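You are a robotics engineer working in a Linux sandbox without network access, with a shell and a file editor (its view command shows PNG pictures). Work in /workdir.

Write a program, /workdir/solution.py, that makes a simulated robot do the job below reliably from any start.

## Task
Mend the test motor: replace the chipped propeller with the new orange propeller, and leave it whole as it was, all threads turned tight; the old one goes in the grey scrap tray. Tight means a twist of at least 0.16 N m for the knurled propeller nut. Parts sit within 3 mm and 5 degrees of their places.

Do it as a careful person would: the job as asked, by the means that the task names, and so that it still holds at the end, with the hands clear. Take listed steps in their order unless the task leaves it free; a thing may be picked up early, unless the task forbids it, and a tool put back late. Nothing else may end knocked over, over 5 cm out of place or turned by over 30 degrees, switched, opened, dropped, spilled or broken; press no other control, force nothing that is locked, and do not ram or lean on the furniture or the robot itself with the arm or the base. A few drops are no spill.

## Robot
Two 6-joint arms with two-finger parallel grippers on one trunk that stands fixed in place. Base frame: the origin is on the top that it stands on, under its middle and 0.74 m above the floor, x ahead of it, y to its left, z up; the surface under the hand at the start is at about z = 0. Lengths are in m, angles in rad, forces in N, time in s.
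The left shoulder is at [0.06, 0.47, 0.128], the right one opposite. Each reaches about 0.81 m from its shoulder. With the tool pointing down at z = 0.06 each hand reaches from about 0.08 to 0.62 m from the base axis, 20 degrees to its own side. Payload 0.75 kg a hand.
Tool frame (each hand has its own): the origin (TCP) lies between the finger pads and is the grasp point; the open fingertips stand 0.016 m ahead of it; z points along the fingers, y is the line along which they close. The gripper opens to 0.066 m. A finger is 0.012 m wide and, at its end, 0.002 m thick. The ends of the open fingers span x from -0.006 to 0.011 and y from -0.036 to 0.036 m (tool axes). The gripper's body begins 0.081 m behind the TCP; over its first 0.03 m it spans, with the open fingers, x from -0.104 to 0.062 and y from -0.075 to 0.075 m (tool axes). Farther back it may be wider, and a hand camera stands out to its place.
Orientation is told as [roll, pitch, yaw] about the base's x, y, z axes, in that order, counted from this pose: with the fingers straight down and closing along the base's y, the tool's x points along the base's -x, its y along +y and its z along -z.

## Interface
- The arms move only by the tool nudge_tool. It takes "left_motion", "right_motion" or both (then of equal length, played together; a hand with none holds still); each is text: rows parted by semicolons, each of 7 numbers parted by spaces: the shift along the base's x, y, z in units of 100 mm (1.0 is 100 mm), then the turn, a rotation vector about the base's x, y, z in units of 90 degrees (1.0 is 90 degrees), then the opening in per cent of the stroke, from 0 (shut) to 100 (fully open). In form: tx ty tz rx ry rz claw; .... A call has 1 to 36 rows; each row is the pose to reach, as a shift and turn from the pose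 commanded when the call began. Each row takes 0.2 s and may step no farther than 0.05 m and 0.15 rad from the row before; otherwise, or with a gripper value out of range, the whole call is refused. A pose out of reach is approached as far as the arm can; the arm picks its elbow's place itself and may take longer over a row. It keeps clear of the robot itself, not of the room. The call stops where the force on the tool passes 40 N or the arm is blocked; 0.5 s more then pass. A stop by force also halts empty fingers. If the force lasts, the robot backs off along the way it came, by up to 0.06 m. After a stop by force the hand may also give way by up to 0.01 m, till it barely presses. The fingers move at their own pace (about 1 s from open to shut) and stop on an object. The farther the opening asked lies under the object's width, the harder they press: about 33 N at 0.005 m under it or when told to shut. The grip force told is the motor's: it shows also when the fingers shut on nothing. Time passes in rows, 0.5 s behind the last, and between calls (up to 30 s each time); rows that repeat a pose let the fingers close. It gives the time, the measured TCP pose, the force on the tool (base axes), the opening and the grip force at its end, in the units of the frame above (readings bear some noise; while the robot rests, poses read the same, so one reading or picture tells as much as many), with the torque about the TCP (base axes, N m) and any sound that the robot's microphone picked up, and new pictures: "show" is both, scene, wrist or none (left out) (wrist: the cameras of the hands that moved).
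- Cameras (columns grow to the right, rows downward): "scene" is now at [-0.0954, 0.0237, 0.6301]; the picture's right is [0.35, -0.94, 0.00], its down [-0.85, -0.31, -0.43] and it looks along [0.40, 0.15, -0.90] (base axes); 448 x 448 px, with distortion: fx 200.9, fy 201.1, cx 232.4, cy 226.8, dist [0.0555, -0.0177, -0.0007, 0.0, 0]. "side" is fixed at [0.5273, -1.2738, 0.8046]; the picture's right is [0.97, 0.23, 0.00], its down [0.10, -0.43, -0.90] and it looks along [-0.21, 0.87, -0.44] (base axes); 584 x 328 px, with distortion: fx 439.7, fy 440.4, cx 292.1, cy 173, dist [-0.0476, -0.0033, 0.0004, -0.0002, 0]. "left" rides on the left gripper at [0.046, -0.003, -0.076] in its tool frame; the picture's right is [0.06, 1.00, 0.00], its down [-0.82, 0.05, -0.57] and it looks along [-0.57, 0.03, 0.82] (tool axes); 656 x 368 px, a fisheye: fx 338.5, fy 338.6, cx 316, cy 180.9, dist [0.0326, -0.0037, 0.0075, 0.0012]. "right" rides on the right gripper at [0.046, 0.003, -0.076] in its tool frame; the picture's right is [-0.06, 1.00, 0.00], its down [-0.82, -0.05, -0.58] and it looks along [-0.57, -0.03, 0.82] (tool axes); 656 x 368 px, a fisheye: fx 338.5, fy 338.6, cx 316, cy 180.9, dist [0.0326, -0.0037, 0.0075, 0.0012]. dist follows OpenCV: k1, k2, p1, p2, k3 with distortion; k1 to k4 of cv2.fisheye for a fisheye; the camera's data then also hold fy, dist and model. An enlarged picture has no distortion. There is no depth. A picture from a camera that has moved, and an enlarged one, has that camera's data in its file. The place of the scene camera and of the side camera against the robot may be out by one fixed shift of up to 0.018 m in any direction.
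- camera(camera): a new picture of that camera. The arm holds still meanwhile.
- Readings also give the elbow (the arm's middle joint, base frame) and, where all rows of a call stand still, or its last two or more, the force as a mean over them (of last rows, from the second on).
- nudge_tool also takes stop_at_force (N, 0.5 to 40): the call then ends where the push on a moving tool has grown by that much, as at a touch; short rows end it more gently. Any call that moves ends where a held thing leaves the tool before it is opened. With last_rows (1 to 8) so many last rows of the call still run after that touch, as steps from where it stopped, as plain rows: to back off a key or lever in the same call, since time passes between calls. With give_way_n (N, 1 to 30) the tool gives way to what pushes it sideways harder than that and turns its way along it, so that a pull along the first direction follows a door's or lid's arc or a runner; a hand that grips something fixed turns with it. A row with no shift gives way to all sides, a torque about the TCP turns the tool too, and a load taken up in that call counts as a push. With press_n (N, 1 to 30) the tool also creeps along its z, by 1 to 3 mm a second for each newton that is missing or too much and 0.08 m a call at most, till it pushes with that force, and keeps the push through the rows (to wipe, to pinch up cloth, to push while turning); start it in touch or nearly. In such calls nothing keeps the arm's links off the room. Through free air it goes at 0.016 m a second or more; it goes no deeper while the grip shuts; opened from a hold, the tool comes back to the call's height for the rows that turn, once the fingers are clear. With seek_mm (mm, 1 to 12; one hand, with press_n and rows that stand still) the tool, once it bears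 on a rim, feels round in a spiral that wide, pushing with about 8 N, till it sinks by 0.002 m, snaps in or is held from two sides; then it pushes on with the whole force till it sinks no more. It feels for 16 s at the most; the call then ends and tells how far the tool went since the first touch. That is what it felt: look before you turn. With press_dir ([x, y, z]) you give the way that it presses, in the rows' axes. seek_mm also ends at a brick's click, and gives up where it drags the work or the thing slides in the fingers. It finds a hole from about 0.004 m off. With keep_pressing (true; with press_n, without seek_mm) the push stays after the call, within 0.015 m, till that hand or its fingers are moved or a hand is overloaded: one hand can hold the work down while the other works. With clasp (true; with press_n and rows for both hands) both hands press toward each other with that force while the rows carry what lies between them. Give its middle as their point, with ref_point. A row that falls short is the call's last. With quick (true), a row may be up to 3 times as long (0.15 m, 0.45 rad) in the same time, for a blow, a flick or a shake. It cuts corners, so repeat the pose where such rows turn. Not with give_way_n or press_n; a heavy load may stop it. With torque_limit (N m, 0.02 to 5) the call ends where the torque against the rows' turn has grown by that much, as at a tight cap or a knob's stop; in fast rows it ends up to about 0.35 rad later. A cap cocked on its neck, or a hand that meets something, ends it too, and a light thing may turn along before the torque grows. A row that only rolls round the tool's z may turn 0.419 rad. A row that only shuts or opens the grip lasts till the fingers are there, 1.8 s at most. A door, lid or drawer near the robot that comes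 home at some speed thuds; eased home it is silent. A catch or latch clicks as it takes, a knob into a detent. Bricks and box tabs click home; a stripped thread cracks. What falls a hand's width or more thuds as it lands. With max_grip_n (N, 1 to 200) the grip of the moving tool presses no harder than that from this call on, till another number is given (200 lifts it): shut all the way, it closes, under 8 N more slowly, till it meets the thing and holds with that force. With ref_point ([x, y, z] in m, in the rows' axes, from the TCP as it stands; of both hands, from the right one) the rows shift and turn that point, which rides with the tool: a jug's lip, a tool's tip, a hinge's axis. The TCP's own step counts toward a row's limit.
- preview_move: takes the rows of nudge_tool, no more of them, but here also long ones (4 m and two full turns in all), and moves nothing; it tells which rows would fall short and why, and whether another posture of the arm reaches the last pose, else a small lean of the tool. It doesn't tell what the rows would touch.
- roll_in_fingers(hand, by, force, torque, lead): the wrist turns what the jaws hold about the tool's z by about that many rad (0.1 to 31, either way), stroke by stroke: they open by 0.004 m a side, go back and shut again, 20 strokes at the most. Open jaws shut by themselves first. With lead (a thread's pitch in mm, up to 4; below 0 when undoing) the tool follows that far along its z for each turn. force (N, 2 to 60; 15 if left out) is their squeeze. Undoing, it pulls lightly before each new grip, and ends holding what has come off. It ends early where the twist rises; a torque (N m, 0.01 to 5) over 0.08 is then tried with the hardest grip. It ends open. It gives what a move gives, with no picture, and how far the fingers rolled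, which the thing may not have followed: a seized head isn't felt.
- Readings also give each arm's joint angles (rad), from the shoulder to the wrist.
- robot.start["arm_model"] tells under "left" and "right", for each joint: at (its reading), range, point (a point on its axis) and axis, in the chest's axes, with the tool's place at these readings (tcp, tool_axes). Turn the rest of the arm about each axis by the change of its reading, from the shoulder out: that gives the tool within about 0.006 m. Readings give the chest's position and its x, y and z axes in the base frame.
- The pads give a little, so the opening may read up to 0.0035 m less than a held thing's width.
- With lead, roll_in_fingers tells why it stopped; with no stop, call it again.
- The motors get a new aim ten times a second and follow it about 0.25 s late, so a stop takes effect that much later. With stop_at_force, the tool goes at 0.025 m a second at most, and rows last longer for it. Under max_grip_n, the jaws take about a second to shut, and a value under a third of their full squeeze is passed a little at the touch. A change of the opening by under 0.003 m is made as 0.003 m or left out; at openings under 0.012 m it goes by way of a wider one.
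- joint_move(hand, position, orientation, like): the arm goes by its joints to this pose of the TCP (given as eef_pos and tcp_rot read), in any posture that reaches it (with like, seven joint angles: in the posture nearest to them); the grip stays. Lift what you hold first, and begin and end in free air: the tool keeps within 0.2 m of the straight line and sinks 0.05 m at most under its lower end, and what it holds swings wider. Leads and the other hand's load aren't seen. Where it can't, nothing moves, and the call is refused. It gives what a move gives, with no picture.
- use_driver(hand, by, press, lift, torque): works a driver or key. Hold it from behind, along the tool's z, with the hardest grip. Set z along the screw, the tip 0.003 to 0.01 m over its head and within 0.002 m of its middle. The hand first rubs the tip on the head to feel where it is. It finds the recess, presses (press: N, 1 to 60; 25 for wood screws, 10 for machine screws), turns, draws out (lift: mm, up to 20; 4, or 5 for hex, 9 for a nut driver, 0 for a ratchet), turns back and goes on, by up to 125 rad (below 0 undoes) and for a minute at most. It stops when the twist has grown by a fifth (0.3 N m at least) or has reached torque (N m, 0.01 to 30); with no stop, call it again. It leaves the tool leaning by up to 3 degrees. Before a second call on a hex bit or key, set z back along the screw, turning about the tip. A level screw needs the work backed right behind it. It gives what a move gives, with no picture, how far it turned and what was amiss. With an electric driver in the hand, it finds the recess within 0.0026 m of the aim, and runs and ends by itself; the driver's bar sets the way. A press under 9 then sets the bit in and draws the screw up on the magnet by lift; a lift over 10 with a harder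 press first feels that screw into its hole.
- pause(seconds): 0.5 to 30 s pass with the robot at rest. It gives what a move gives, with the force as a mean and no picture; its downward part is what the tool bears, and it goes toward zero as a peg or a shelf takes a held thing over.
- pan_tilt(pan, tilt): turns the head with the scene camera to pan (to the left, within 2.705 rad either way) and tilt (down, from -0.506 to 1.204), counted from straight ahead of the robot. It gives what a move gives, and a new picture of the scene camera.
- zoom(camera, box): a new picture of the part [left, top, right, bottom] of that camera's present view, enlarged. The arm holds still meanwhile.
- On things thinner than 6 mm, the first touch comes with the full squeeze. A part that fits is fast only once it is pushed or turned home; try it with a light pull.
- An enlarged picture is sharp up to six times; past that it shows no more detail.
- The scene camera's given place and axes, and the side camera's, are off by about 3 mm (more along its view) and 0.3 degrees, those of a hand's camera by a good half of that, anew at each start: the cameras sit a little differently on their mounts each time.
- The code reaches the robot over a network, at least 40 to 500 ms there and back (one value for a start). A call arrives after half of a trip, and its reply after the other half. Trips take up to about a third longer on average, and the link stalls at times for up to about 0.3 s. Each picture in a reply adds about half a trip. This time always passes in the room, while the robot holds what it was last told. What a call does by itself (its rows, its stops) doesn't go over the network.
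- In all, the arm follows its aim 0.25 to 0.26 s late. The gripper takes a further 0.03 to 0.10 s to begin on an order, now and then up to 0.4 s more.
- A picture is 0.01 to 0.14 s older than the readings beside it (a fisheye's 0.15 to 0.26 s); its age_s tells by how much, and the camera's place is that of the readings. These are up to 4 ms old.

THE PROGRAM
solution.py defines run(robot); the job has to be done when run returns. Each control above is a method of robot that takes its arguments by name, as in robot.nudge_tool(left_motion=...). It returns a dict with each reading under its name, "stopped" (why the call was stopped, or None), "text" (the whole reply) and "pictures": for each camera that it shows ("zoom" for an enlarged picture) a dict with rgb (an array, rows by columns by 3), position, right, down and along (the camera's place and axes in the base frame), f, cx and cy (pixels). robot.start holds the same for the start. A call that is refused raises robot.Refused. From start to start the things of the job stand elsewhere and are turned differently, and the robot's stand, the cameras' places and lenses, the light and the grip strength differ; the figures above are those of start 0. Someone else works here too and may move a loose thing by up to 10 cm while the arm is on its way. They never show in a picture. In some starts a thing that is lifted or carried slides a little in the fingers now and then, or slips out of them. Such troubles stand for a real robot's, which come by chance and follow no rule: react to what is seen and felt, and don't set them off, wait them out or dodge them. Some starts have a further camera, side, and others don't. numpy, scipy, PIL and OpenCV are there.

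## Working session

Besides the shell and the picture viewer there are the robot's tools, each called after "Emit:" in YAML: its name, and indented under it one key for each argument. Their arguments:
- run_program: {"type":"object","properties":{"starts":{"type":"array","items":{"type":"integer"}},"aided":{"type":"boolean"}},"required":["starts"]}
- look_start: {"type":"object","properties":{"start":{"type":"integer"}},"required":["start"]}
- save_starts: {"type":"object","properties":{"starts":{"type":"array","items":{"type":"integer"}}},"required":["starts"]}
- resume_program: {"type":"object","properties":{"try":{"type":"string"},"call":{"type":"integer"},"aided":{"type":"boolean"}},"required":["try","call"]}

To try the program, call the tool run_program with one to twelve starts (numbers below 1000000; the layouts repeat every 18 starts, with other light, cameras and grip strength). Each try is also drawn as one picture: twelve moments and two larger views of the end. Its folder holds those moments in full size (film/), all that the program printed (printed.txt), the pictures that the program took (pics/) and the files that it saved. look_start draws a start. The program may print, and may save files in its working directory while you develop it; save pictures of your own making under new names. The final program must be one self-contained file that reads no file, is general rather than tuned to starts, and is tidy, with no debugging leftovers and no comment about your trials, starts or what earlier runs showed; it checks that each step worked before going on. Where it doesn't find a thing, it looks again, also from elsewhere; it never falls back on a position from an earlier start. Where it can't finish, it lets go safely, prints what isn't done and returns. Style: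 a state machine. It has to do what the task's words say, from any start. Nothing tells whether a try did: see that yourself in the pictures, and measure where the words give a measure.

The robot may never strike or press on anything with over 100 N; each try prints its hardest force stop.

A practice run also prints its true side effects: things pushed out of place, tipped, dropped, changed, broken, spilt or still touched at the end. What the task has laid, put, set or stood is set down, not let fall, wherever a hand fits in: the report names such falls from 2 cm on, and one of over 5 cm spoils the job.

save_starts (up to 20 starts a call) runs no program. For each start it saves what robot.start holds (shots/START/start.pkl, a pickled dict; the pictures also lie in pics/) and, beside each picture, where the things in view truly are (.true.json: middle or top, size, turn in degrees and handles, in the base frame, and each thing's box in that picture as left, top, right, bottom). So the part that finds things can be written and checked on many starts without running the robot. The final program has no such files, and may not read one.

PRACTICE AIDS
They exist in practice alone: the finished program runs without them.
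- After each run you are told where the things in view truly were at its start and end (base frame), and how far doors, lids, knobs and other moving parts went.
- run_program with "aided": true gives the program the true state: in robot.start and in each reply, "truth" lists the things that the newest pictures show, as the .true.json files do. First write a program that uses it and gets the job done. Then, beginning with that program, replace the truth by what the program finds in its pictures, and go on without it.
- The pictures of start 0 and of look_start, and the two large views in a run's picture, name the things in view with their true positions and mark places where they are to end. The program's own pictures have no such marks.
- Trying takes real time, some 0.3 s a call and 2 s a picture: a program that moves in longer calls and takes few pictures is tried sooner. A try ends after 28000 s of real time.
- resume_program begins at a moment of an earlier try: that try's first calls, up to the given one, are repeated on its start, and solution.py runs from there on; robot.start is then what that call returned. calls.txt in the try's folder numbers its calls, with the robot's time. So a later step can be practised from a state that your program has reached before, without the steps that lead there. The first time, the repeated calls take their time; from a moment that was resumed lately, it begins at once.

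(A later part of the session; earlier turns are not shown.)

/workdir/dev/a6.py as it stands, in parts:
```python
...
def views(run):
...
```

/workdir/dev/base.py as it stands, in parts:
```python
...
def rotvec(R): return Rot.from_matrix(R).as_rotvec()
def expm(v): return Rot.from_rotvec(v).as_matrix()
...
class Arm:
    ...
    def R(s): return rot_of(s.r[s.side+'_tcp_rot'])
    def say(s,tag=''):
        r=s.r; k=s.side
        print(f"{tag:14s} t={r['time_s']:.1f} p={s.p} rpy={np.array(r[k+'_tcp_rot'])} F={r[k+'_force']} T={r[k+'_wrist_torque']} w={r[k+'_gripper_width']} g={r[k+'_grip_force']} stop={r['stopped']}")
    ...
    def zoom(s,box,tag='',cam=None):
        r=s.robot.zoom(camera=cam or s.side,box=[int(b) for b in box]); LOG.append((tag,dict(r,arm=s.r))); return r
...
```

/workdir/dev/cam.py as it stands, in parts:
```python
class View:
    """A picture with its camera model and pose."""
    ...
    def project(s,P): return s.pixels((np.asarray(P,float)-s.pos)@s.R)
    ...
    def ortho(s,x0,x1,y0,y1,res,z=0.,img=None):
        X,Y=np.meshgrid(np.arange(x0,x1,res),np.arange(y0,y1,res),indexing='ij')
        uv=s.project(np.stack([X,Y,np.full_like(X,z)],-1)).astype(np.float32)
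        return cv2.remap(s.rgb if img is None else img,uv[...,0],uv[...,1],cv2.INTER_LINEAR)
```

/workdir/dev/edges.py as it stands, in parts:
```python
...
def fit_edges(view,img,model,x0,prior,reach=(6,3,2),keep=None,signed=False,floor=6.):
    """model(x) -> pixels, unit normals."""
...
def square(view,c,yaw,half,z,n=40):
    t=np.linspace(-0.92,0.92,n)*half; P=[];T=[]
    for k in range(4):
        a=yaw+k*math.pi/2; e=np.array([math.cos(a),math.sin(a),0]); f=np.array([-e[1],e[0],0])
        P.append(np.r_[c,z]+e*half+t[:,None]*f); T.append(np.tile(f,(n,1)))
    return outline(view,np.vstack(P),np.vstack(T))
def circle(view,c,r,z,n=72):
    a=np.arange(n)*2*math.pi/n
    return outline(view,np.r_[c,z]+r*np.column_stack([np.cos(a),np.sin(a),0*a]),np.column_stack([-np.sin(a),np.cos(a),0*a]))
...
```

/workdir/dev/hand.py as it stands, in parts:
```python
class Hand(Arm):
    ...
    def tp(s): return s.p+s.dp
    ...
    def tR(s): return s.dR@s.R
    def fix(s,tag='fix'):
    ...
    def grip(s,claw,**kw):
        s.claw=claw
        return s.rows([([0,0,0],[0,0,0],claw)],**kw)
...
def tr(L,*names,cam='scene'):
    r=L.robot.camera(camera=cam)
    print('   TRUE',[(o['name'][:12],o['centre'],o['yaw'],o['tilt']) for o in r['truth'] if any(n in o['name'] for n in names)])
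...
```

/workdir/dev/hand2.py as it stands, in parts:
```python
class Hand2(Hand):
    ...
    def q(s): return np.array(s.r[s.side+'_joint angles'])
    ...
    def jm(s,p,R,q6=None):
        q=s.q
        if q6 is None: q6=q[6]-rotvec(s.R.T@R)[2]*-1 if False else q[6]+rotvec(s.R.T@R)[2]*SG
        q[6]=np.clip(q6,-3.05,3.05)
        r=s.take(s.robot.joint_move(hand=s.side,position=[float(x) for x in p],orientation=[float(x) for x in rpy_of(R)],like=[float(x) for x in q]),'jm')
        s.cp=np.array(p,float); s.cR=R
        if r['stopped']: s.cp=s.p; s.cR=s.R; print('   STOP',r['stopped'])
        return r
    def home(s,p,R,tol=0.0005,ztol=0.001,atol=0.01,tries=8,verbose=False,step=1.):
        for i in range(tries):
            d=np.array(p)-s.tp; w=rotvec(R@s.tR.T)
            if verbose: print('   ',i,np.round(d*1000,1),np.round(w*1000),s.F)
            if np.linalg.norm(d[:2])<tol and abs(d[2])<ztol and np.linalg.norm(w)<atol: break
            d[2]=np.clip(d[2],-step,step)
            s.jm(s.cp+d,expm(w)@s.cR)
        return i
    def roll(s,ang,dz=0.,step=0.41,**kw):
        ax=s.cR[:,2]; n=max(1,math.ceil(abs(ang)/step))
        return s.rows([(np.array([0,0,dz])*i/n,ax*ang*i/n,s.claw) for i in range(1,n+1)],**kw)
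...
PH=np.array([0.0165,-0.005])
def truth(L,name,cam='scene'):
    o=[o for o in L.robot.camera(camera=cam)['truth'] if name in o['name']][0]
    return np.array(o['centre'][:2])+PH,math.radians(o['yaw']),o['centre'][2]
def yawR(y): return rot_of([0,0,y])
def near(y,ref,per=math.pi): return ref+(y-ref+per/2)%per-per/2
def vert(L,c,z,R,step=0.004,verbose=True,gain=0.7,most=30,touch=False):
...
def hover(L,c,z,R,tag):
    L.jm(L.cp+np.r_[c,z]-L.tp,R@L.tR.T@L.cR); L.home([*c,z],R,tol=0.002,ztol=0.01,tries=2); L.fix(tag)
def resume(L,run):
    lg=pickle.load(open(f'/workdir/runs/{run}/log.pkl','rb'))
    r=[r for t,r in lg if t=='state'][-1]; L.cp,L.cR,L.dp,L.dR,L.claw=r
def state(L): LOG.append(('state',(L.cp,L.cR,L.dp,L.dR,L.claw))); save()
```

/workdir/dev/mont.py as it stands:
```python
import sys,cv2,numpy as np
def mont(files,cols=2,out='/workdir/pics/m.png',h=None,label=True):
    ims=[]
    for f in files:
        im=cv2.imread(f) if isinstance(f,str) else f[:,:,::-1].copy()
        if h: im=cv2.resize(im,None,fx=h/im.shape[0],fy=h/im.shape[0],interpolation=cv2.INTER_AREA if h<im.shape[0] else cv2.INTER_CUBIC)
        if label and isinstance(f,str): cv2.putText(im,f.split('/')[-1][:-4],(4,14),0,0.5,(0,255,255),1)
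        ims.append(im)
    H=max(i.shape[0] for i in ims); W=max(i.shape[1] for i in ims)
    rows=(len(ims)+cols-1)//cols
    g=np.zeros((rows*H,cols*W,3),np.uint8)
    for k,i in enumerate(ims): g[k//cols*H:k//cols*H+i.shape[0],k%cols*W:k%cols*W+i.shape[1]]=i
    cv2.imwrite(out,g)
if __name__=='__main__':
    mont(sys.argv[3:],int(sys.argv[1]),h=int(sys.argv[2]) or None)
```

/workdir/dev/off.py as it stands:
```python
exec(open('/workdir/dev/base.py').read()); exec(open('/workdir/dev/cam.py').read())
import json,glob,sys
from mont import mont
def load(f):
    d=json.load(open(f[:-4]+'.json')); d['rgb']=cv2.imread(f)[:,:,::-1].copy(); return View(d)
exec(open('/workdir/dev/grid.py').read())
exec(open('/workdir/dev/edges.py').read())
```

View /workdir/pics/m.png

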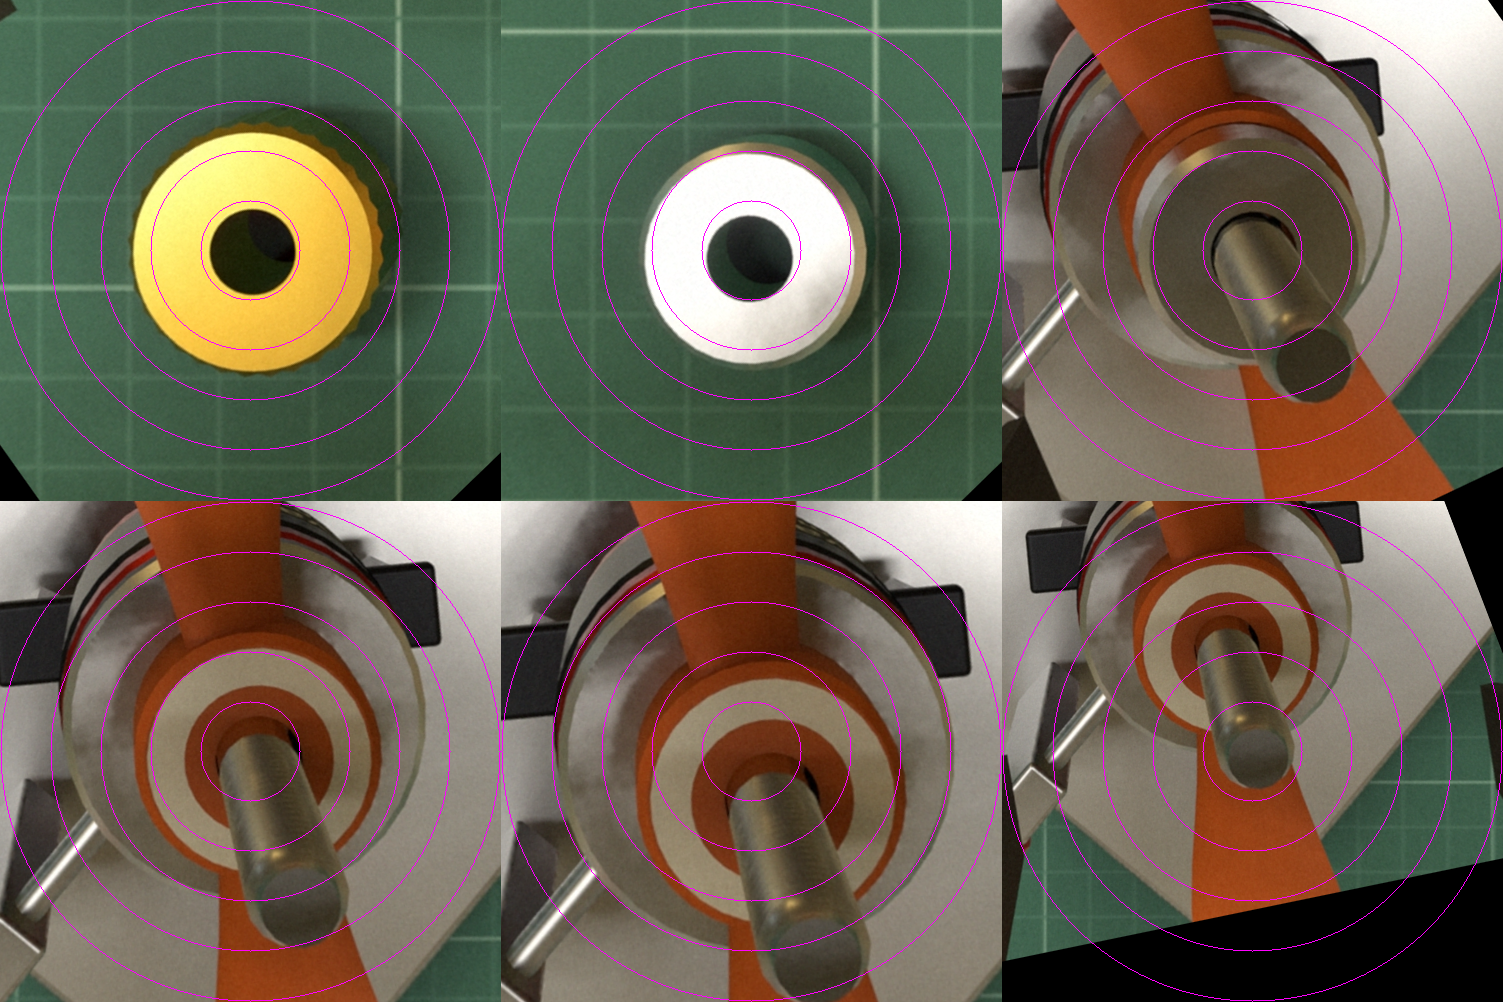

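```bash
cd /workdir/dev; cat > ring.py <<'EOF'
def tone(rgb,blur=0.):
    img=np.log(rgb.astype(np.float32)+12)*50
    return cv2.GaussianBlur(img,(0,0),blur) if blur else img
def edge_field(img,blur,floor):
    """Edge directions as doubled-angle vectors whose length saturates at one."""
    img=cv2.GaussianBlur(img,(0,0),blur)
    gx,gy=(cv2.Sobel(img,cv2.CV_32F,b,a,scale=blur/8) for a,b in ((1,0),(0,1)))
    a,b,m=(gx*gx-gy*gy).sum(2),(2*gx*gy).sum(2),(gx*gx+gy*gy).sum(2)
    return a/(m+floor**2),b/(m+floor**2)
def ring_votes(view,radii,z,centre,span,res):
    half=span+max(radii)+4*res; x0,y0=np.asarray(centre[:2])-half
    img=view.ortho(x0,x0+2*half,y0,y0+2*half,res,z,img=tone(view.rgb))
    a,b=edge_field(img,1.3,2.0)
    n=int(max(radii)/res)+3; X,Y=np.mgrid[-n:n+1,-n:n+1]*res; r=np.hypot(X,Y)+1e-9
    w=sum((lambda g:g/g.sum())(np.exp(-0.5*((r-k)/res/0.7)**2)) for k in radii)/len(radii)
    s=cv2.filter2D(a,-1,(w*(X*X-Y*Y)/r**2).astype(np.float32))+cv2.filter2D(b,-1,(w*2*X*Y/r**2).astype(np.float32))
    X,Y=np.meshgrid(x0+res*np.arange(s.shape[0]),y0+res*np.arange(s.shape[1]),indexing='ij')
    s[np.hypot(X-centre[0],Y-centre[1])>span]=-1
    k=np.unravel_index(s.argmax(),s.shape)
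    return np.array([X[k],Y[k],z]),float(s[k])
def rings(view,radii,p,n=72):
    parts=[circle(view,p[:2],r,p[2],n) for r in radii]
    return np.vstack([a for a,b in parts]),np.vstack([b for a,b in parts])
def find_ring(view,radii,guess,span,zs=(0,),zsd=1e-5,res=0.00025):
    ray=guess-view.pos
    p,score=max((ring_votes(view,radii,guess[2]+dz,guess+ray*dz/ray[2],span,res) for dz in zs),key=lambda t:t[1])
    px=view.f[0]/np.linalg.norm(p-view.pos)
    reach=max(2,round(px*0.0005))
    fit=fit_edges(view,tone(view.rgb,0.8),lambda x:rings(view,radii,x),p,[0.003,0.003,zsd],reach=(reach+1,reach),floor=4.)
    return (p,score,None) if fit is None else (fit[0],score,fit[1])
NUT=(0.0043,0.012); WASHER=(0.0043,0.0105); HUB=(0.0074,0.0111); BELL=(0.019,); TIP=(0.0029,)
EOF
echo "exec(open('/workdir/dev/ring.py').read())" >> off.py
cat > a7.py <<'EOF'
exec(open('a6.py').read().split("if __name__")[0])
VV=views('018_start0'); V={t:v for t,v,a in VV}
cam=np.array([0.0463,-0.0035,-0.075])
def tcp(v,wide): return wide.pos-wide.R@CAMR.T@cam
CAMR=np.array([[0.0586,-0.8170,-0.5737],[0.9983,0.0476,0.0343],[-0.0006,-0.5747,0.8183]])
S=(0.3395,0.081)
for t,rad,g in (('nutpark',NUT,(0.3425,0.238,0.014)),('nutrel',NUT,(0.3425,0.238,0.014)),('washerpark',WASHER,(0.2715,0.239,0.008)),('washerrel',WASHER,(0.2715,0.239,0.008)),('washer',WASHER,(*S,0.097)),('washer',TIP,(*S,0.122)),('washer',BELL,(*S,0.077)),('hub',HUB,(*S,0.089)),('hub',TIP,(*S,0.122)),('hub',BELL,(*S,0.077)),('h2',HUB,(*S,0.089)),('h3',HUB,(*S,0.089)),('nutheld',NUT,(*S,0.147)),('washerheld',WASHER,(*S,0.149)),('hubheld',HUB,(*S,0.151))):
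  for k in (t,t+'_z'):
    if k not in V: continue
    v=V[k]
    for zsd in (1e-5,0.004):
        t0=time.time(); p,s,i=find_ring(v,rad,np.array(g),0.015,zsd=zsd,zs=(0,) if zsd<1e-4 else (-0.004,-0.002,0,0.002,0.004))
        print(f'{k:14s}',np.round(p*1000,2),round(s,2),i and (i['inl'],i['n'],round(i['med'],2)),end=' | ')
    print(np.round((p-tcp(v,V[t]))@(V[t].R@CAMR.T)*1000,1),round(time.time()-t0,2))
for k,v,a in VV:
    if k in('nutgrip','nutheld','washer','w2','w3','washerheld','hub','h2','h3','hubheld'):
        x,i=fit_edges(v,tone(v.rgb,0.8),lambda x:square(v,x[:2],x[2],0.0635,0.012),np.r_[S,math.radians(-129.6)],[0.01,0.01,0.1])
        print(k,np.round(x[:2]*1000,2),round(math.degrees(x[2]),2),i['inl'],i['n'],np.round(i['sd']*1000,2))
EOF
python3 a7.py
```

```text
nutpark        [343.1  237.78  14.  ] 0.98 (75, 91, 0.53) | nutpark        [342.24 238.43  16.27] 0.98 (100, 106, 0.25) | [-1.4  3.2 52.9] 0.08
nutpark_z      [342.67 238.21  14.  ] 0.99 (137, 137, 0.47) | nutpark_z      [342.82 238.01  13.28] 0.99 (138, 138, 0.14) | [-2.1  3.5 55.9] 0.08
nutrel         [342.84 237.5   14.  ] 0.98 (73, 78, 0.38) | nutrel         [342.33 237.93  14.88] 0.98 (84, 87, 0.2) | [-0.3 -1.1  6. ] 0.09
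washerpark     [272.42 239.25   8.  ] 0.98 (57, 62, 0.4) | washerpark     [271.14 239.83  12.29] 0.98 (58, 66, 0.27) | [-0.2  3.6 56.9] 0.06
washerpark_z   [272.32 238.81   8.  ] 0.99 (136, 136, 0.19) | washerpark_z   [272.36 238.76   7.81] 0.99 (137, 137, 0.19) | [-1.8  4.1 61.4] 0.07
washerrel      [272.67 239.02   8.  ] 0.99 (60, 73, 0.5) | washerrel      [271.9  239.57   9.55] 0.99 (69, 87, 0.13) | [-1.7 -0.6 11. ] 0.06
washer         [339.6   81.24  97.  ] 0.46 (81, 86, 0.21) | washer         [339.99  81.42  95.72] 0.47 (82, 86, 0.16) | [ 0.3 -0.4 49.4] 0.06
washer_z       [339.97  81.17  97.  ] 0.49 (88, 108, 0.43) | washer_z       [340.16  81.28  96.33] 0.51 (90, 109, 0.2) | [ 0.2 -0.6 48.8] 0.07
washer         [339.96  81.11 122.  ] 0.75 (52, 52, 0.2) | washer         [340.74  81.64 120.15] 0.76 (48, 50, 0.13) | [-0.6  0.1 25. ] 0.03
washer_z       [340.46  81.07 122.  ] 0.94 (68, 70, 0.63) | washer_z       [339.68  80.63 123.87] 0.94 (70, 70, 0.18) | [ 0.8 -0.3 21.2] 0.04
washer         [338.69  80.14  77.  ] 0.49 (28, 30, 0.3) | washer         [338.35  80.13  78.02] 0.49 (25, 29, 0.34) | [ 2.4 -1.5 67.1] 0.12
washer_z       [339.29  80.72  77.  ] 0.51 (17, 30, 1.01) | washer_z       [338.17  79.87  82.01] 0.58 (33, 48, 0.6) | [ 2.7 -1.5 63.1] 0.11
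hub            [340.31  81.82  89.  ] 0.75 (93, 98, 0.4) | hub            [339.27  81.56  91.74] 0.75 (88, 93, 0.45) | [ 1.3  0.9 54.2] 0.08
hub_z          [340.33  81.86  89.  ] 0.76 (92, 116, 0.57) | hub_z          [339.96  81.75  90.25] 0.76 (118, 123, 0.32) | [ 0.6  1.  55.7] 0.07
hub            [340.01  81.79 122.  ] 0.7 (50, 50, 0.23) | hub            [340.83  81.98 120.22] 0.7 (41, 41, 0.18) | [-0.3  1.6 25.7] 0.04
hub_z          [340.21  81.5  122.  ] 0.75 (38, 61, 1.01) | hub_z          [338.92  81.18 124.9 ] 0.75 (60, 66, 0.25) | [ 1.7  1.1 21. ] 0.05
hub            [340.    81.98  77.  ] 0.48 (35, 35, 0.38) | hub            [337.48  80.69  82.97] 0.53 (36, 42, 0.25) | [ 3.2  0.2 62.9] 0.11
hub_z          [338.14  80.28  77.  ] 0.49 (23, 38, 0.88) | hub_z          [338.26  81.22  81.34] 0.57 (28, 44, 0.65) | [ 2.4  0.6 64.6] 0.11
h2             [340.23  81.83  89.  ] 0.67 (88, 93, 0.4) | h2             [340.09  81.79  89.32] 0.67 (81, 89, 0.39) | [-0.5 -0.  11.5] 0.08
h3             [340.01  82.05  89.  ] 0.65 (88, 89, 0.43) | h3             [339.56  82.05  89.94] 0.65 (74, 79, 0.3) | [-0.5  0.1  9.2] 0.08
nutheld        [340.43  81.31 147.  ] 0.88 (99, 104, 0.4) | nutheld        [340.25  81.51 147.68] 0.88 (99, 100, 0.35) | [-2.6  0.2 12.1] 0.08
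nutheld_z      [340.7   81.01 147.  ] 0.89 (71, 129, 0.99) | nutheld_z      [340.4   81.39 148.07] 0.89 (127, 140, 0.32) | [-2.8  0.2 11.7] 0.08
washerheld     [338.59  81.07 149.  ] 0.71 (98, 98, 0.29) | washerheld     [338.57  81.02 149.02] 0.71 (111, 111, 0.29) | [-2.9 -0.  11.5] 0.06
washerheld_z   [338.84  81.39 149.  ] 0.73 (110, 136, 0.8) | washerheld_z   [338.57  81.24 149.57] 0.73 (113, 133, 0.63) | [-3.   0.2 10.9] 0.07
hubheld        [339.2  80.4 151. ] 0.93 (95, 97, 0.21) | hubheld        [339.29  80.43 150.85] 0.93 (91, 96, 0.26) | [-1.1 -0.  10.3] 0.08
hubheld_z      [339.64  80.63 151.  ] 0.98 (49, 134, 1.64) | hubheld_z      [339.03  80.56 152.18] 0.98 (138, 141, 0.24) | [-0.9  0.1  9. ] 0.07
nutgrip [340.53  81.06] -128.45 34 38 [0.21 0.18 3.12]
nutheld [340.69  80.83] -128.79 30 31 [0.24 0.2  3.49]
washer [340.25  81.1 ] -129.54 69 69 [0.1  0.1  1.94]
w2 [340.2  81.2] -129.57 65 66 [0.1  0.11 1.84]
w3 [339.99  81.08] -129.68 54 55 [0.12 0.13 1.9 ]
washerheld [340.05  81.48] -129.51 61 61 [0.13 0.14 2.3 ]
hub [340.05  81.5 ] -129.57 76 77 [0.09 0.09 1.85]
h2 [339.84  81.16] -129.7 58 61 [0.09 0.1  1.72]
h3 [339.96  81.24] -129.84 55 58 [0.09 0.1  1.71]
hubheld [339.82  81.35] -129.74 57 60 [0.11 0.11 2.25]
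```

```bash
cd /workdir/dev; cat >> hand2.py <<'EOF'
def zoomv(L,v,P,half=0.022,tag='z'):
    uv=v.project(P); h=half*v.f[0]/np.linalg.norm(P-v.pos); h=max(h,55)
    u=np.clip(uv,[h,h],[v.w-h,v.h-h])
    z=View(L.zoom([*(u-h),*(u+h)],tag)['pictures']['zoom']); z.pos=v.pos; z.R=L.dR@z.R
    return z
def plate(v,c):
    x,i=fit_edges(v,tone(v.rgb,0.8),lambda x:square(v,x[:2],x[2],0.0635,0.012),np.r_[c],[0.01,0.01,0.1]); print('  plate',np.round(x*1000,1),i['inl']); return x
def held(L,v,rad,off):
    g=L.tp+L.tR@off; z=zoomv(L,v,g,tag='held'); p,s,i=find_ring(z,rad,g,0.008,zs=(-0.002,0,0.002),zsd=0.001)
    o=L.tR.T@(p-L.tp); print('  held',np.round(o*1000,1),round(s,2),i['inl'],'prior',np.round(off*1000,1)); return o
def pick(L,c,R,rad,top,tip,tag):
    hover(L,c,0.16,R,'a'); L.grip(70); L.jm(L.cp+np.r_[c,0.075]-L.tp,L.cR); v=L.fix(tag)
    z=zoomv(L,v,np.r_[c,top],tag=tag); p,s,i=find_ring(z,rad,np.r_[c,top],0.012); print('  found',p,s)
    vert(L,p[:2],0.04,R,step=0.012,verbose=False); v=L.fix(tag+'2'); p,s,i=find_ring(v,rad,p,0.005); print('  found',p,s)
    vert(L,p[:2],0.0205+tip,R,verbose=False); L.grip(0,max_grip_n=15); L.say('grip')
    off=L.tR.T@(p-L.tp); vert(L,L.tp[:2],0.04,R,step=0.012,verbose=False); L.jm(L.cp+[0,0,0.13],L.cR); return off
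def insert(L,S,R,rad,off,h,seat,bias=(0,0)):
    hover(L,S[:2],0.122+0.02+h+off[2],R,'ins'); v=L.fix('ins'); S=plate(v,S); off=held(L,v,rad,off)
    low=off+[0,0,h]; aim=lambda z:np.r_[S[:2]+bias,z]-R@low
    t=aim(0.125); vert(L,t[:2],t[2],R,verbose=False); v=L.fix('ins2'); S=plate(v,S)
    t=aim(0.125); L.home([*t[:2],L.tp[2]],R,tol=0.0003,ztol=0.005,verbose=True,tries=5)
    t=aim(seat); vert(L,t[:2],t[2],R,step=0.003,touch=True); return S
EOF
cat > e13.py <<'EOF'
def run(robot):
    L=Hand2(robot); resume(L,'018_start0')
    R=yawR(math.radians(-4)); T=np.array([0.219,-0.121])+PH
    lean=expm([-0.3,0,0])@R
    L.jm(L.cp+np.r_[T+[0,0.0],0.16]-L.tp,lean@L.tR.T@L.cR); L.say('tray'); L.fix('tray')
    L.jm(L.cp+np.r_[T,0.07]-L.tp,L.cR); L.fix('tray2')
    vert(L,T,0.029,lean,step=0.006); L.grip(55); L.fix('tray3'); tr(L,'chipped','tray'); 
    robot.zoom(camera="side", box=[200,150,400,280])
    L.jm(L.cp+[0,0.04,0.16],L.cR)
    S=np.array([0.340,0.0812,math.radians(-129.7)])
    c,y,_=truth(L,'orange'); R=yawR(near(y,-1.0))
    off=pick(L,c,R,HUB,0.012,0.003,'newprop')
    R=yawR(near(S[2],-1.0))
    S=insert(L,S,R,HUB,off,0.012,0.077); tr(L,'orange','stand'); L.grip(60); tr(L,'orange','stand')
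    vert(L,L.tp[:2],0.15,R,step=0.008,verbose=False); L.jm(L.cp+[0,0,0.02],L.cR)
    c,y,_=truth(L,'washer'); off=pick(L,c,yawR(-1),WASHER,0.008,0.001,'washer')
    S=insert(L,S,R,WASHER,off,0.008,0.089); L.grip(60); tr(L,'orange','stand','washer')
    vert(L,L.tp[:2],0.15,R,step=0.008,verbose=False); L.jm(L.cp+[0,0,0.02],L.cR)
    c,y,_=truth(L,'nut'); off=pick(L,c,yawR(-1),NUT,0.014,0.002,'nut')
    S=insert(L,S,yawR(1.7),NUT,off,0.014,0.105); tr(L,'orange','stand','washer','nut')
    state(L)
EOF
cat base.py cam.py grid.py edges.py ring.py hand.py hand2.py e13.py > ../solution.py; tail -1 ../runs/018_start0/calls.txt
```

```text
289 505.4 s zoom
```

Emit:
resume_program:
  try: "018_start0"
  call: 289
  aided: true

```text
start 0: the program ran to its end; ended at 690 s after 186 calls; force stops 2, the hardest at 47 N; side effects: ms nut is still touched; picture: runs/019_start0/film.png
truly, at the start (base frame, m): motor test stand middle [0.325, 0.084, 0.061], turned -130.0 degrees; orange propeller middle [0.293, 0.359, 0.006], turned -160.0 degrees; white spinner cone middle [0.325, 0.084, 0.115], turned -130.0 degrees; chipped propeller middle [0.331, 0.092, 0.083], turned -130.0 degrees; scrap top [0.219, -0.121, 0.004], turned -94.0 degrees; grey scrap tray middle [0.219, -0.121, 0.011], turned -94.0 degrees; yellow supply lead middle [0.266, -0.25, 0.003]; leaflet middle [0.573, 0.118, 0.133], turned -95.0 degrees; yellow plug middle [0.305, -0.29, 0.006], turned -90.0 degrees; white plug middle [0.325, -0.343, 0.006], turned -90.0 degrees
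truly, at the end (base frame, m): motor test stand middle [0.323, 0.086, 0.061], turned -130.0 degrees; orange propeller middle [0.323, 0.085, 0.083], turned 51.0 degrees; thick washer middle [0.323, 0.086, 0.093], turned 66.0 degrees; knurled propeller nut middle [0.323, 0.086, 0.112], turned -105.0 degrees; white spinner cone middle [0.396, 0.246, 0.024], turned -58.0 degrees; chipped propeller middle [0.228, -0.12, 0.01], turned 175.0 degrees; scrap top [0.218, -0.114, 0.004], turned -95.0 degrees; leaflet middle [0.573, 0.118, 0.133], turned -95.0 degrees; grey scrap tray middle [0.218, -0.114, 0.011], turned -95.0 degrees; white lead middle [0.229, -0.395, 0.002]; white plug middle [0.325, -0.343, 0.006], turned -90.0 degrees; yellow plug middle [0.305, -0.29, 0.006], turned -90.0 degrees; yellow supply lead middle [0.266, -0.25, 0.003]; white plug middle [0.325, -0.447, 0.006], turned -90.0 degrees; red plug middle [0.328, -0.493, 0.006], turned -90.0 degrees; purple hard-case pack middle [0.422, -0.625, 0.028], turned -90.0 degrees
 0.6  0.2 12.5]
      touch [0.34   0.0823 0.1385] [ 3.4 -7.6  2.8]
   TRUE [('motor test s', [0.323, 0.086, 0.061], -130.0, 0), ('orange prope', [0.323, 0.085, 0.083], 51.0, 0), ('thick washer', [0.323, 0.086, 0.093], 66.0, 0)]
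  fix a [13.5  0.8  3.3] [-1.66  3.26  4.33] 348 0.98 3.8 tcp [0.3369 0.2341 0.1601] rpy [ -0.2  -1.3 -56.7]
  fix nut [14.5  2.2  3.7] [-1.54  3.09  5.14] 326 0.96 3.9 tcp [0.3414 0.2384 0.0876] rpy [ -0.1  -3.2 -55.6]
  found [0.3425 0.2373 0.014 ] 0.9909008741378784
  fix nut2 [15.1  3.4  4.9] [-1.34  2.69  5.58] 250 0.94 3.6 tcp [0.343  0.2383 0.0413] rpy [  0.5  -0.9 -56.7]
  found [0.3421 0.2377 0.014 ] 0.9798376560211182
grip           t=641.7 p=[0.3244 0.2322 0.0162] rpy=[ 0.049 -0.005 -1.101] F=[-2.4, -3.4, 10.5] T=[0.25, 0.35, 0.06] w=0.0252 g=12.4 stop=None
  fix ins [17.7 -0.5  3. ] [-0.56  3.45  3.73] 228 0.96 3.0 tcp [0.3433 0.0762 0.1609] rpy [ 0.2 -0.8 95.8]
  fix ins [17.8 -0.7  2.8] [-0.47  3.48  3.74] 228 0.95 3.2 tcp [0.3434 0.076  0.1607] rpy [ 0.2 -0.9 95.8]
  plate [  340.     80.9 -2260.7] 60
  held [0.3 1.5 6.2] 0.76 95 prior [0.4 3.3 7.1]
  fix ins2 [18.3 -0.4  3.1] [-0.58  3.5   3.99] 226 0.94 3.6 tcp [0.3421 0.0817 0.146 ] rpy [-0.1  0.4 97.7]
  plate [  340.1    80.9 -2260.6] 51
    0 [-0.5 -0.2  0. ] [ 7.  2. -6.] [-0.9  0.6  2.4]
    1 [ 0.3 -1.5  2.4] [-2. -4.  1.] [-6.1  9.  -3.8]
    2 [-0.4 -0.5  1.4] [-4. -3.  1.] [-4.9  8.5 -3. ]
    3 [-0.2  1.  -0.8] [-1. -1.  1.] [-5.1 10.1 -3.2]
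    4 [ 0.3  1.4 -0.8] [-3.  2.  2.] [ 1.5 -1.4  2.4]
      [  0.7   1.  -19.7] [-5.  1.  3.] [ 2.1 -4.1  3. ] 0.0252 [1.2 0.1 6.6]
      [  0.6   0.5 -16.4] [-5.  1.  1.] [ 2.3 -4.   2.5] 0.0252 [1.6 0.3 6.9]
      [ -0.1   0.1 -12.7] [ 1. -1.  1.] [ 1.8 -4.4  3.8] 0.0252 [1.3 0.2 7.6]
      [ 0.  -0.2 -9.9] [ 2. -0.  1.] [ 2.4 -4.9  1.9] 0.0252 [ 1.3 -0.   7.4]
      [-0.2 -0.  -8.1] [ 5. -0.  2.] [ 2.1 -3.4  3.8] 0.0252 [1.2 0.  6.2]
      [ 0.   0.2 -6.1] [6. 2. 2.] [ 2.  -2.8  3.7] 0.0252 [1.2 0.2 5.2]
      [ 0.2 -0.3 -3.8] [ 4.  2. -5.] [-2.8  3.1 -0.6] 0.0252 [ 1.4 -0.1  4.5]
      [ 0.1 -0.3 -3.6] [ 4.  4. -5.] [ 0.7 -0.6  3.8] 0.0252 [ 1.5 -0.3  1.7]
      [ 0.4 -0.  -0.9] [6. 4. 4.] [-0.8 -1.3  3.9] 0.0252 [ 1.9 -0.3  1.4]
      [ 0.5  0.2 -0.5] [6. 2. 3.] [-0.8 -0.4  8.7] 0.0252 [ 2.2 -0.1  0.9]
   TRUE [('motor test s', [0.323, 0.086, 0.061], -130.0, 0), ('orange prope', [0.323, 0.085, 0.083], 51.0, 0), ('thick washer', [0.323, 0.086, 0.093], 66.0, 0), ('knurled prop', [0.323, 0.086, 0.112], -105.0, 0)]
```

```bash
cd /workdir; cut -c1-200 runs/019_start0/printed.txt | head -88 | sed 's/  */ /g'; ls runs/019_start0/pics/*.png | xargs -n1 basename | tr '\n' ' '
```

```text
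tray t=507.1 p=[ 0.2231 -0.1255 0.1729] rpy=[-0.316 -0.108 -0.112] F=[-4.8, 18.5, -6.7] T=[-0.24, -0.13, 0.03] w=0.0241 g=12.6 stop=None
 fix tray [19. 4. -0.] [0.69 3.96 2.33] 144 0.94 3.7 tcp [ 0.2421 -0.1215 0.1729] rpy [-17.8 -2.2 -4.1]
 fix tray2 [21. 4.2 1.1] [0.88 4.06 4.01] 68 0.91 3.0 tcp [ 0.2365 -0.1233 0.0546] rpy [-16.1 -1.4 -2.6]
 [ -1. -2.7 -25.6] [-18. 5. -23.] [ 4.4 -14.3 0.3] 0.0241 [-1. -3.8 25. ]
 [ -0.7 -1.9 -20.9] [ -9. 8. -22.] [ 2.4 -9.5 0.7] 0.0241 [-1.4 -4.9 23.7]
 [ 0.6 0.9 -20.7] [ 5. 4. -19.] [ 2.6 -9.8 1.4] 0.0241 [-0.6 -3.4 17.9]
 [ 1. 0.2 -15.2] [ 8. 7. -14.] [ 2.3 -10. 0.9] 0.0241 [ 0.2 -3.4 17.4]
 [ 1.4 0.3 -15. ] [10. 3. -7.] [-0.5 0.1 1.6] 0.0241 [ 1.3 -3.2 11.6]
 [ 0.7 2. -14.7] [19. 9. 0.] [-0.7 -2.8 3.9] 0.0241 [ 1.6 -1.3 5.9]
 [-0.6 0.4 -9.9] [16. 1. 0.] [0. 0.3 2.5] 0.0241 [ 0.7 -1.5 4.7]
 [-0.7 0. -4.2] [11. -1. -0.] [ 0.5 -1.2 4.2] 0.0241 [ 0.2 -1.6 4.4]
 [-0.6 -0.3 -0.4] [10. -0. -0.] [-0.3 1.3 3.6] 0.0241 [-0.2 -1.9 4. ]
NO FIX None
 TRUE [('chipped prop', [0.229, -0.124, 0.01], 175.0, 0), ('grey scrap t', [0.219, -0.118, 0.011], -95.0, 0)]
 fix a [13.2 -6. 4.3] [-2.6 3.08 4.27] 180 0.98 3.5 tcp [0.3008 0.3453 0.1675] rpy [-3.7 -0.4 20.4]
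 fix newprop [13.2 -4.4 4.9] [-2.37 2.71 5.4 ] 128 0.96 3.8 tcp [0.3095 0.3554 0.0812] rpy [-4.3 -1.8 21.6]
 found [0.3103 0.3546 0.012 ] 0.990581214427948
 fix newprop2 [13.2 -3.3 4.8] [-1.94 2.4 5.91] 72 0.96 3.1 tcp [0.3093 0.3567 0.0387] rpy [-0.3 -0.2 20.8]
 found [0.3098 0.3541 0.012 ] 0.9739952087402344
grip t=539.9 p=[0.2965 0.3567 0.0182] rpy=[ 0.021 -0.053 0.245] F=[0.1, -0.4, 4.6] T=[0.02, 0.09, 0.02] w=0.0241 g=12.7 stop=None
 fix ins [18.2 3.1 3.5] [-0.61 3.43 3.69] 230 0.96 3.8 tcp [0.3454 0.0866 0.16 ] rpy [ -2.1 0.4 -132. ]
 fix ins [18.6 3.1 3.4] [-0.63 3.49 3.69] 230 0.96 3.7 tcp [0.3458 0.0866 0.1599] rpy [ -2.1 0.3 -132. ]
 plate [ 341.1 82. -2258.7] 58
 held [-0.6 0.4 10.5] 0.98 87 prior [-0.3 0.6 11. ]
 fix ins2 [18.4 3.8 3.2] [-0.58 3.45 3.87] 214 0.95 3.8 tcp [0.341 0.0844 0.1454] rpy [ -1.5 0.6 -130.3]
 plate [ 339.8 80.6 -2258.4] 54
 0 [-1.1 -3.1 0. ] [-25. -14. 11.] [ 5. -7.6 2.4]
 1 [-0.7 0.3 6.2] [-13. -3. 2.] [ 7.5 -11.1 2. ]
 2 [-0.3 0.1 4.6] [-8. -0. 1.] [ 2.4 -3.7 -3.5]
 3 [ 0.7 0.2 -0.4] [ 2. -3. -3.] [ 3.9 -6. -2.5]
 4 [ 1.2 0.2 -1.2] [ 4. -1. -3.] [ 5.2 -9.1 0.5]
 [ 0.1 -0.4 -47.2] [1. 4. 2.] [ 2.7 -4.3 -1.9] 0.0241 [ 0.6 -0.4 20.9]
 [ 0.1 -0.4 -47.4] [1. 4. 2.] [ 3.5 -5.1 -0.3] 0.0241 [ 0.7 -0.7 17.7]
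 [ -0.7 0.7 -47. ] [7. 8. 2.] [ 5.8 -7.6 2.2] 0.0241 [-0.1 0.2 15.1]
 [ -0.2 0.1 -43.9] [8. 8. 4.] [ 5. -8.4 1.5] 0.0241 [-0.1 0.1 15.2]
 [ 0.3 -0.4 -42.6] [7. 3. 1.] [ 4.4 -8.4 1.7] 0.0241 [ 0.3 -0.3 13.5]
 [ -0. -0.6 -42.4] [8. 5. 2.] [ 3.5 -5. 1.4] 0.0241 [ 0.2 -0.8 10.7]
 [ 0.2 -0.4 -40.3] [9. 7. 3.] [ 3.4 -5.2 1.8] 0.0241 [ 0.4 -0.9 9.8]
 [ 0.2 -0.4 -40.2] [10. 5. -3.] [-3.7 4.5 -0.7] 0.0241 [ 0.5 -1.2 6.9]
 touch [0.3399 0.0812 0.1396] [ 0.8 -1.9 3.3]
 TRUE [('motor test s', [0.323, 0.086, 0.061], -130.0, 0), ('orange prope', [0.323, 0.086, 0.123], 51.0, 1)]
 TRUE [('motor test s', [0.323, 0.086, 0.061], -130.0, 0), ('orange prope', [0.323, 0.085, 0.083], 51.0, 0)]
 fix a [13.1 1.3 2.9] [-0.95 3.38 4.39] 288 0.97 3.7 tcp [0.2665 0.2359 0.1595] rpy [ 0.2 -0.5 -56.5]
 fix washer [14.3 3.2 3.5] [-0.89 3.14 5.26] 312 0.96 3.5 tcp [0.2718 0.2398 0.0855] rpy [ 0.6 -2.5 -55.6]
 found [0.2732 0.2381 0.008 ] 0.9928563833236694
 fix washer2 [15.1 4.2 3.4] [-0.58 2.79 5.79] 216 0.94 3.0 tcp [0.2738 0.239 0.0399] rpy [ 0.3 -0.5 -56.4]
 found [0.2722 0.2381 0.008 ] 0.9825190305709839
grip t=591.8 p=[0.2545 0.2325 0.0168] rpy=[ 0.042 -0.014 -1.112] F=[-2.4, 0.2, 5.8] T=[-0.26, 0.13, -0.02] w=0.0217 g=11.7 stop=None
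 fix ins [18.7 3.3 3.3] [-0.53 3.55 3.61] 244 0.96 3.9 tcp [0.3435 0.0793 0.1623] rpy [ -0.7 -0.3 -131.8]
 fix ins [19.1 3.8 3.4] [-0.66 3.69 3.6 ] 242 0.96 4.0 tcp [0.3439 0.0798 0.1624] rpy [ -0.7 -0.4 -131.8]
 plate [ 340.5 81.2 -2259.2] 53
 held [-0.7 1.1 12.4] 0.88 131 prior [-0.2 3.1 12.2]
 fix ins2 [18.5 3.8 3.2] [-0.57 3.53 3.88] 218 0.96 3.8 tcp [0.3392 0.0825 0.1426] rpy [ -1.3 0.3 -130.1]
 plate [ 340.7 81.6 -2258.3] 50
 0 [1. 0.3 0. ] [-19. -14. 7.] [ 6. -8.3 2.1]
 1 [0.3 0.8 4.8] [-7. -3. -0.] [ 7.8 -12.2 1.7]
 2 [0.4 0.6 2.2] [-1. 2. -0.] [ 5.1 -10.7 -1.1]
 3 [0.4 0.5 1.9] [-1. 2. -0.] [ 2.8 -5.7 -4.4]
 4 [-0.1 -1.8 -0.3] [-4. 1. -0.] [ 1.8 -3.3 -3.7]
 [ 0. -1.5 -34.3] [-3. 1. -0.] [ 0.1 -1. -4.1] 0.0217 [ 0.8 -1.9 22.9]
 [ -0.2 -1.1 -34.8] [-2. 2. -0.] [ 0.8 -0.7 -2.7] 0.0217 [ 0.6 -2.6 19.4]
 [ -1.2 0.4 -35. ] [ 6. 8. -0.] [ 3.9 -4.2 0.3] 0.0217 [-0.5 -1.8 16.2]
 [ -0.3 1.3 -33. ] [12. 8. -2.] [ 4.3 -6.9 1.4] 0.0217 [-0.5 -0.7 15.2]
 [ 0.4 0.7 -30.4] [11. 5. -1.] [ 5.4 -8.9 1.1] 0.0217 [ 0. -0.3 14.8]
 [ 0.7 0.8 -29.7] [11. 4. -3.] [ 2.7 -4.6 0. ] 0.0217 [ 0.6 0.2 12.5]
 touch [0.34 0.0823 0.1385] [ 3.4 -7.6 2.8]
 TRUE [('motor test s', [0.323, 0.086, 0.061], -130.0, 0), ('orange prope', [0.323, 0.085, 0.083], 51.0, 0), ('thick washer', [0.323, 0.086, 0.093], 66.0, 0)]
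 fix a [13.5 0.8 3.3] [-1.66 3.26 4.33] 348 0.98 3.8 tcp [0.3369 0.2341 0.1601] rpy [ -0.2 -1.3 -56.7]
 fix nut [14.5 2.2 3.7] [-1.54 3.09 5.14] 326 0.96 3.9 tcp [0.3414 0.2384 0.0876] rpy [ -0.1 -3.2 -55.6]
 found [0.3425 0.2373 0.014 ] 0.9909008741378784
 fix nut2 [15.1 3.4 4.9] [-1.34 2.69 5.58] 250 0.94 3.6 tcp [0.343 0.2383 0.0413] rpy [ 0.5 -0.9 -56.7]
 found [0.3421 0.2377 0.014 ] 0.9798376560211182
grip t=641.7 p=[0.3244 0.2322 0.0162] rpy=[ 0.049 -0.005 -1.101] F=[-2.4, -3.4, 10.5] T=[0.25, 0.35, 0.06] w=0.0252 g=12.4 stop=None
 fix ins [17.7 -0.5 3. ] [-0.56 3.45 3.73] 228 0.96 3.0 tcp [0.3433 0.0762 0.1609] rpy [ 0.2 -0.8 95.8]
 fix ins [17.8 -0.7 2.8] [-0.47 3.48 3.74] 228 0.95 3.2 tcp [0.3434 0.076 0.1607] rpy [ 0.2 -0.9 95.8]
 plate [ 340. 80.9 -2260.7] 60
 held [0.3 1.5 6.2] 0.76 95 prior [0.4 3.3 7.1]
 fix ins2 [18.3 -0.4 3.1] [-0.58 3.5 3.99] 226 0.94 3.6 tcp [0.3421 0.0817 0.146 ] rpy [-0.1 0.4 97.7]
 plate [ 340.1 80.9 -2260.6] 51
 0 [-0.5 -0.2 0. ] [ 7. 2. -6.] [-0.9 0.6 2.4]
 1 [ 0.3 -1.5 2.4] [-2. -4. 1.] [-6.1 9. -3.8]
 2 [-0.4 -0.5 1.4] [-4. -3. 1.] [-4.9 8.5 -3. ]
 3 [-0.2 1. -0.8] [-1. -1. 1.] [-5.1 10.1 -3.2]
 4 [ 0.3 1.4 -0.8] [-3. 2. 2.] [ 1.5 -1.4 2.4]
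 [ 0.7 1. -19.7] [-5. 1. 3.] [ 2.1 -4.1 3. ] 0.0252 [1.2 0.1 6.6]
 [ 0.6 0.5 -16.4] [-5. 1. 1.] [ 2.3 -4. 2.5] 0.0252 [1.6 0.3 6.9]
 [ -0.1 0.1 -12.7] [ 1. -1. 1.] [ 1.8 -4.4 3.8] 0.0252 [1.3 0.2 7.6]
 [ 0. -0.2 -9.9] [ 2. -0. 1.] [ 2.4 -4.9 1.9] 0.0252 [ 1.3 -0. 7.4]
329_zoom.png 331_left.png 333_left.png 343_left.png 344_scene.png 345_zoom.png 347_scene.png 350_left.png 353_left.png 354_zoom.png 359_left.png 373_left.png 374_left.png 375_zoom.png 378_left.png 392_scene.png 394_scene.png 398_scene.png 402_left.png 405_left.png 406_zoom.png 411_left.png 425_left.png 426_left.png 428_zoom.png 432_left.png 445_scene.png 449_scene.png 453_left.png 456_left.png 457_zoom.png 462_left.png 477_left.png 478_left.png 479_zoom.png 503_left.png 519_scene.png 
```

```bash
cd /workdir/dev; cat > e14.py <<'EOF'
def run(robot):
    L=Hand2(robot); resume(L,'019_start0')
    for k in range(9):
        if k: L.grip(55); L.roll(L.q[6]-2.8); L.grip(0,max_grip_n=15)
        q0=L.q[6]
        L.roll(L.q[6]+2.8,dz=-0.0011,torque_limit=0.1); L.say('turn'); print(q0-L.q[6])
        tr(L,'nut','orange','washer','stand')
        if L.r['stopped']: break
    state(L)
EOF
cat base.py cam.py grid.py edges.py ring.py hand.py hand2.py e14.py > ../solution.py; tail -1 ../runs/019_start0/calls.txt
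```

```text
475 689.9 s camera
```

Emit:
resume_program:
  try: "019_start0"
  call: 475
  aided: true

```text
start 0: the program ran to its end; ended at 763 s after 32 calls; force stops 0; side effects: ms nut is still touched; picture: runs/020_start0/film.png
truly, at the start (base frame, m): motor test stand middle [0.325, 0.084, 0.061], turned -130.0 degrees; orange propeller middle [0.293, 0.359, 0.006], turned -160.0 degrees; white spinner cone middle [0.325, 0.084, 0.115], turned -130.0 degrees; chipped propeller middle [0.331, 0.092, 0.083], turned -130.0 degrees; scrap top [0.219, -0.121, 0.004], turned -94.0 degrees; grey scrap tray middle [0.219, -0.121, 0.011], turned -94.0 degrees; yellow supply lead middle [0.266, -0.25, 0.003]; leaflet middle [0.573, 0.118, 0.133], turned -95.0 degrees; yellow plug middle [0.305, -0.29, 0.006], turned -90.0 degrees; white plug middle [0.325, -0.343, 0.006], turned -90.0 degrees
truly, at the end (base frame, m): motor test stand middle [0.319, 0.089, 0.061], turned -131.0 degrees; orange propeller middle [0.319, 0.089, 0.083], turned 50.0 degrees; thick washer middle [0.319, 0.089, 0.093], turned 65.0 degrees; knurled propeller nut middle [0.319, 0.089, 0.104], turned -85.0 degrees; white spinner cone middle [0.396, 0.246, 0.024], turned -58.0 degrees; chipped propeller middle [0.228, -0.119, 0.01], turned 173.0 degrees; scrap top [0.218, -0.113, 0.004], turned -94.0 degrees; leaflet middle [0.573, 0.118, 0.133], turned -95.0 degrees; grey scrap tray middle [0.218, -0.113, 0.011], turned -94.0 degrees; white lead middle [0.229, -0.395, 0.002]; white plug middle [0.325, -0.343, 0.006], turned -90.0 degrees; yellow plug middle [0.305, -0.29, 0.006], turned -90.0 degrees; yellow supply lead middle [0.266, -0.25, 0.003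]; white plug middle [0.325, -0.447, 0.006], turned -90.0 degrees; red plug middle [0.328, -0.493, 0.006], turned -90.0 degrees; purple hard-case pack middle [0.422, -0.625, 0.028], turned -90.0 degrees
ck washer', [0.323, 0.086, 0.093], 67.0, 0), ('knurled prop', [0.323, 0.086, 0.111], -50.0, 0)]
turn           t=706.7 p=[0.3219 0.08   0.1165] rpy=[-0.04   0.044  2.487] F=[-3.1, 1.3, 4.0] T=[-0.26, 0.07, 0.02] w=0.0248 g=15.8 stop=None
5.582
   TRUE [('motor test s', [0.323, 0.086, 0.061], -130.0, 0), ('orange prope', [0.322, 0.087, 0.083], 51.0, 0), ('thick washer', [0.323, 0.086, 0.093], 66.0, 0), ('knurled prop', [0.323, 0.086, 0.11], -17.0, 0)]
turn           t=717.1 p=[0.3218 0.0804 0.1139] rpy=[-0.042  0.04   2.485] F=[-0.8, -2.4, 9.9] T=[-0.1, 0.05, 0.05] w=0.025 g=15.4 stop=None
5.58
   TRUE [('motor test s', [0.323, 0.086, 0.061], -130.0, 0), ('orange prope', [0.322, 0.087, 0.083], 51.0, 0), ('thick washer', [0.323, 0.086, 0.093], 66.0, 0), ('knurled prop', [0.323, 0.086, 0.108], 20.0, 0)]
turn           t=730.4 p=[0.3208 0.0813 0.1113] rpy=[-0.047  0.03   2.473] F=[-2.0, -0.2, 5.3] T=[0.16, 0.06, 0.02] w=0.0248 g=14.7 stop=None
5.594
   TRUE [('motor test s', [0.322, 0.087, 0.061], -130.0, 0), ('orange prope', [0.321, 0.088, 0.083], 51.0, 0), ('thick washer', [0.322, 0.087, 0.093], 66.0, 0), ('knurled prop', [0.322, 0.087, 0.107], 70.0, 0)]
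turn           t=741.2 p=[0.3209 0.0812 0.1092] rpy=[-0.044  0.03   2.485] F=[-5.2, 2.5, 0.3] T=[-0.25, -0.1, 0.01] w=0.025 g=13.0 stop=None
5.577999999999999
   TRUE [('motor test s', [0.322, 0.088, 0.061], -130.0, 0), ('orange prope', [0.321, 0.088, 0.083], 51.0, 0), ('thick washer', [0.322, 0.088, 0.093], 66.0, 0), ('knurled prop', [0.322, 0.088, 0.106], 111.0, 0)]
turn           t=751.7 p=[0.3195 0.0826 0.1073] rpy=[-0.045  0.021  2.482] F=[-4.1, 1.2, 4.6] T=[-0.08, 0.04, 0.06] w=0.0248 g=15.5 stop=None
5.584
   TRUE [('motor test s', [0.321, 0.089, 0.061], -130.0, 0), ('orange prope', [0.32, 0.089, 0.083], 50.0, 0), ('thick washer', [0.321, 0.088, 0.093], 66.0, 0), ('knurled prop', [0.321, 0.089, 0.105], 162.0, 0)]
   STOP stopped in row 14 (left hand): the torque grew by the amount asked; the commanded pose is now the measured one
turn           t=762.2 p=[0.3274 0.0824 0.1071] rpy=[-0.016  0.064  3.067] F=[2.6, -0.2, 0.9] T=[-0.23, -0.11, 0.02] w=0.0228 g=12.8 stop=stopped in row 14 (left hand): the torque grew by the amount asked; the commanded pose is now the measured one
4.9990000000000006
   TRUE [('motor test s', [0.319, 0.089, 0.061], -131.0, 0), ('orange prope', [0.319, 0.089, 0.083], 50.0, 0), ('thick washer', [0.319, 0.089, 0.093], 65.0, 0), ('knurled prop', [0.319, 0.089, 0.104], -85.0, 0)]
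```

```bash
cd /workdir/dev; tail -9 ../runs/020_start0/calls.txt; cat > e15.py <<'EOF'
def run(robot):
    L=Hand2(robot); resume(L,'020_start0')
    lg=pickle.load(open('/workdir/runs/020_start0/log.pkl','rb'))
    r=[r for t,r in lg if 'cp' in r][-2]; L.cp=r['cp']; L.cR=r['cR']; L.say('at'); print(L.q)
    L.roll(3.2,torque_limit=0.1); L.say('turn'); tr(L,'nut','orange','washer','stand')
    L.grip(0,max_grip_n=30)
    for k in range(22):
        L.roll(0.1); r=L.r; print(k,L.q[6],np.round(L.p*1000,1),r['left_wrist_torque'],np.round(rotvec(L.R.T@L.cR)[2],3),L.w,r['left_grip_force'],[l for l in r['text'].split('\n') if 'sound' in l])
        if r['left_wrist_torque'][2]>0.33: break
    tr(L,'nut','orange','washer','stand')
    state(L)
EOF
cat base.py cam.py grid.py edges.py ring.py hand.py hand2.py e15.py > ../solution.py
```

```text
499 746.4 s nudge_tool
500 748.2 s nudge_tool
501 751.7 s nudge_tool
502 752.0 s camera
503 753.3 s nudge_tool
504 756.9 s nudge_tool
505 758.6 s nudge_tool
506 762.2 s nudge_tool
507 762.5 s camera
```

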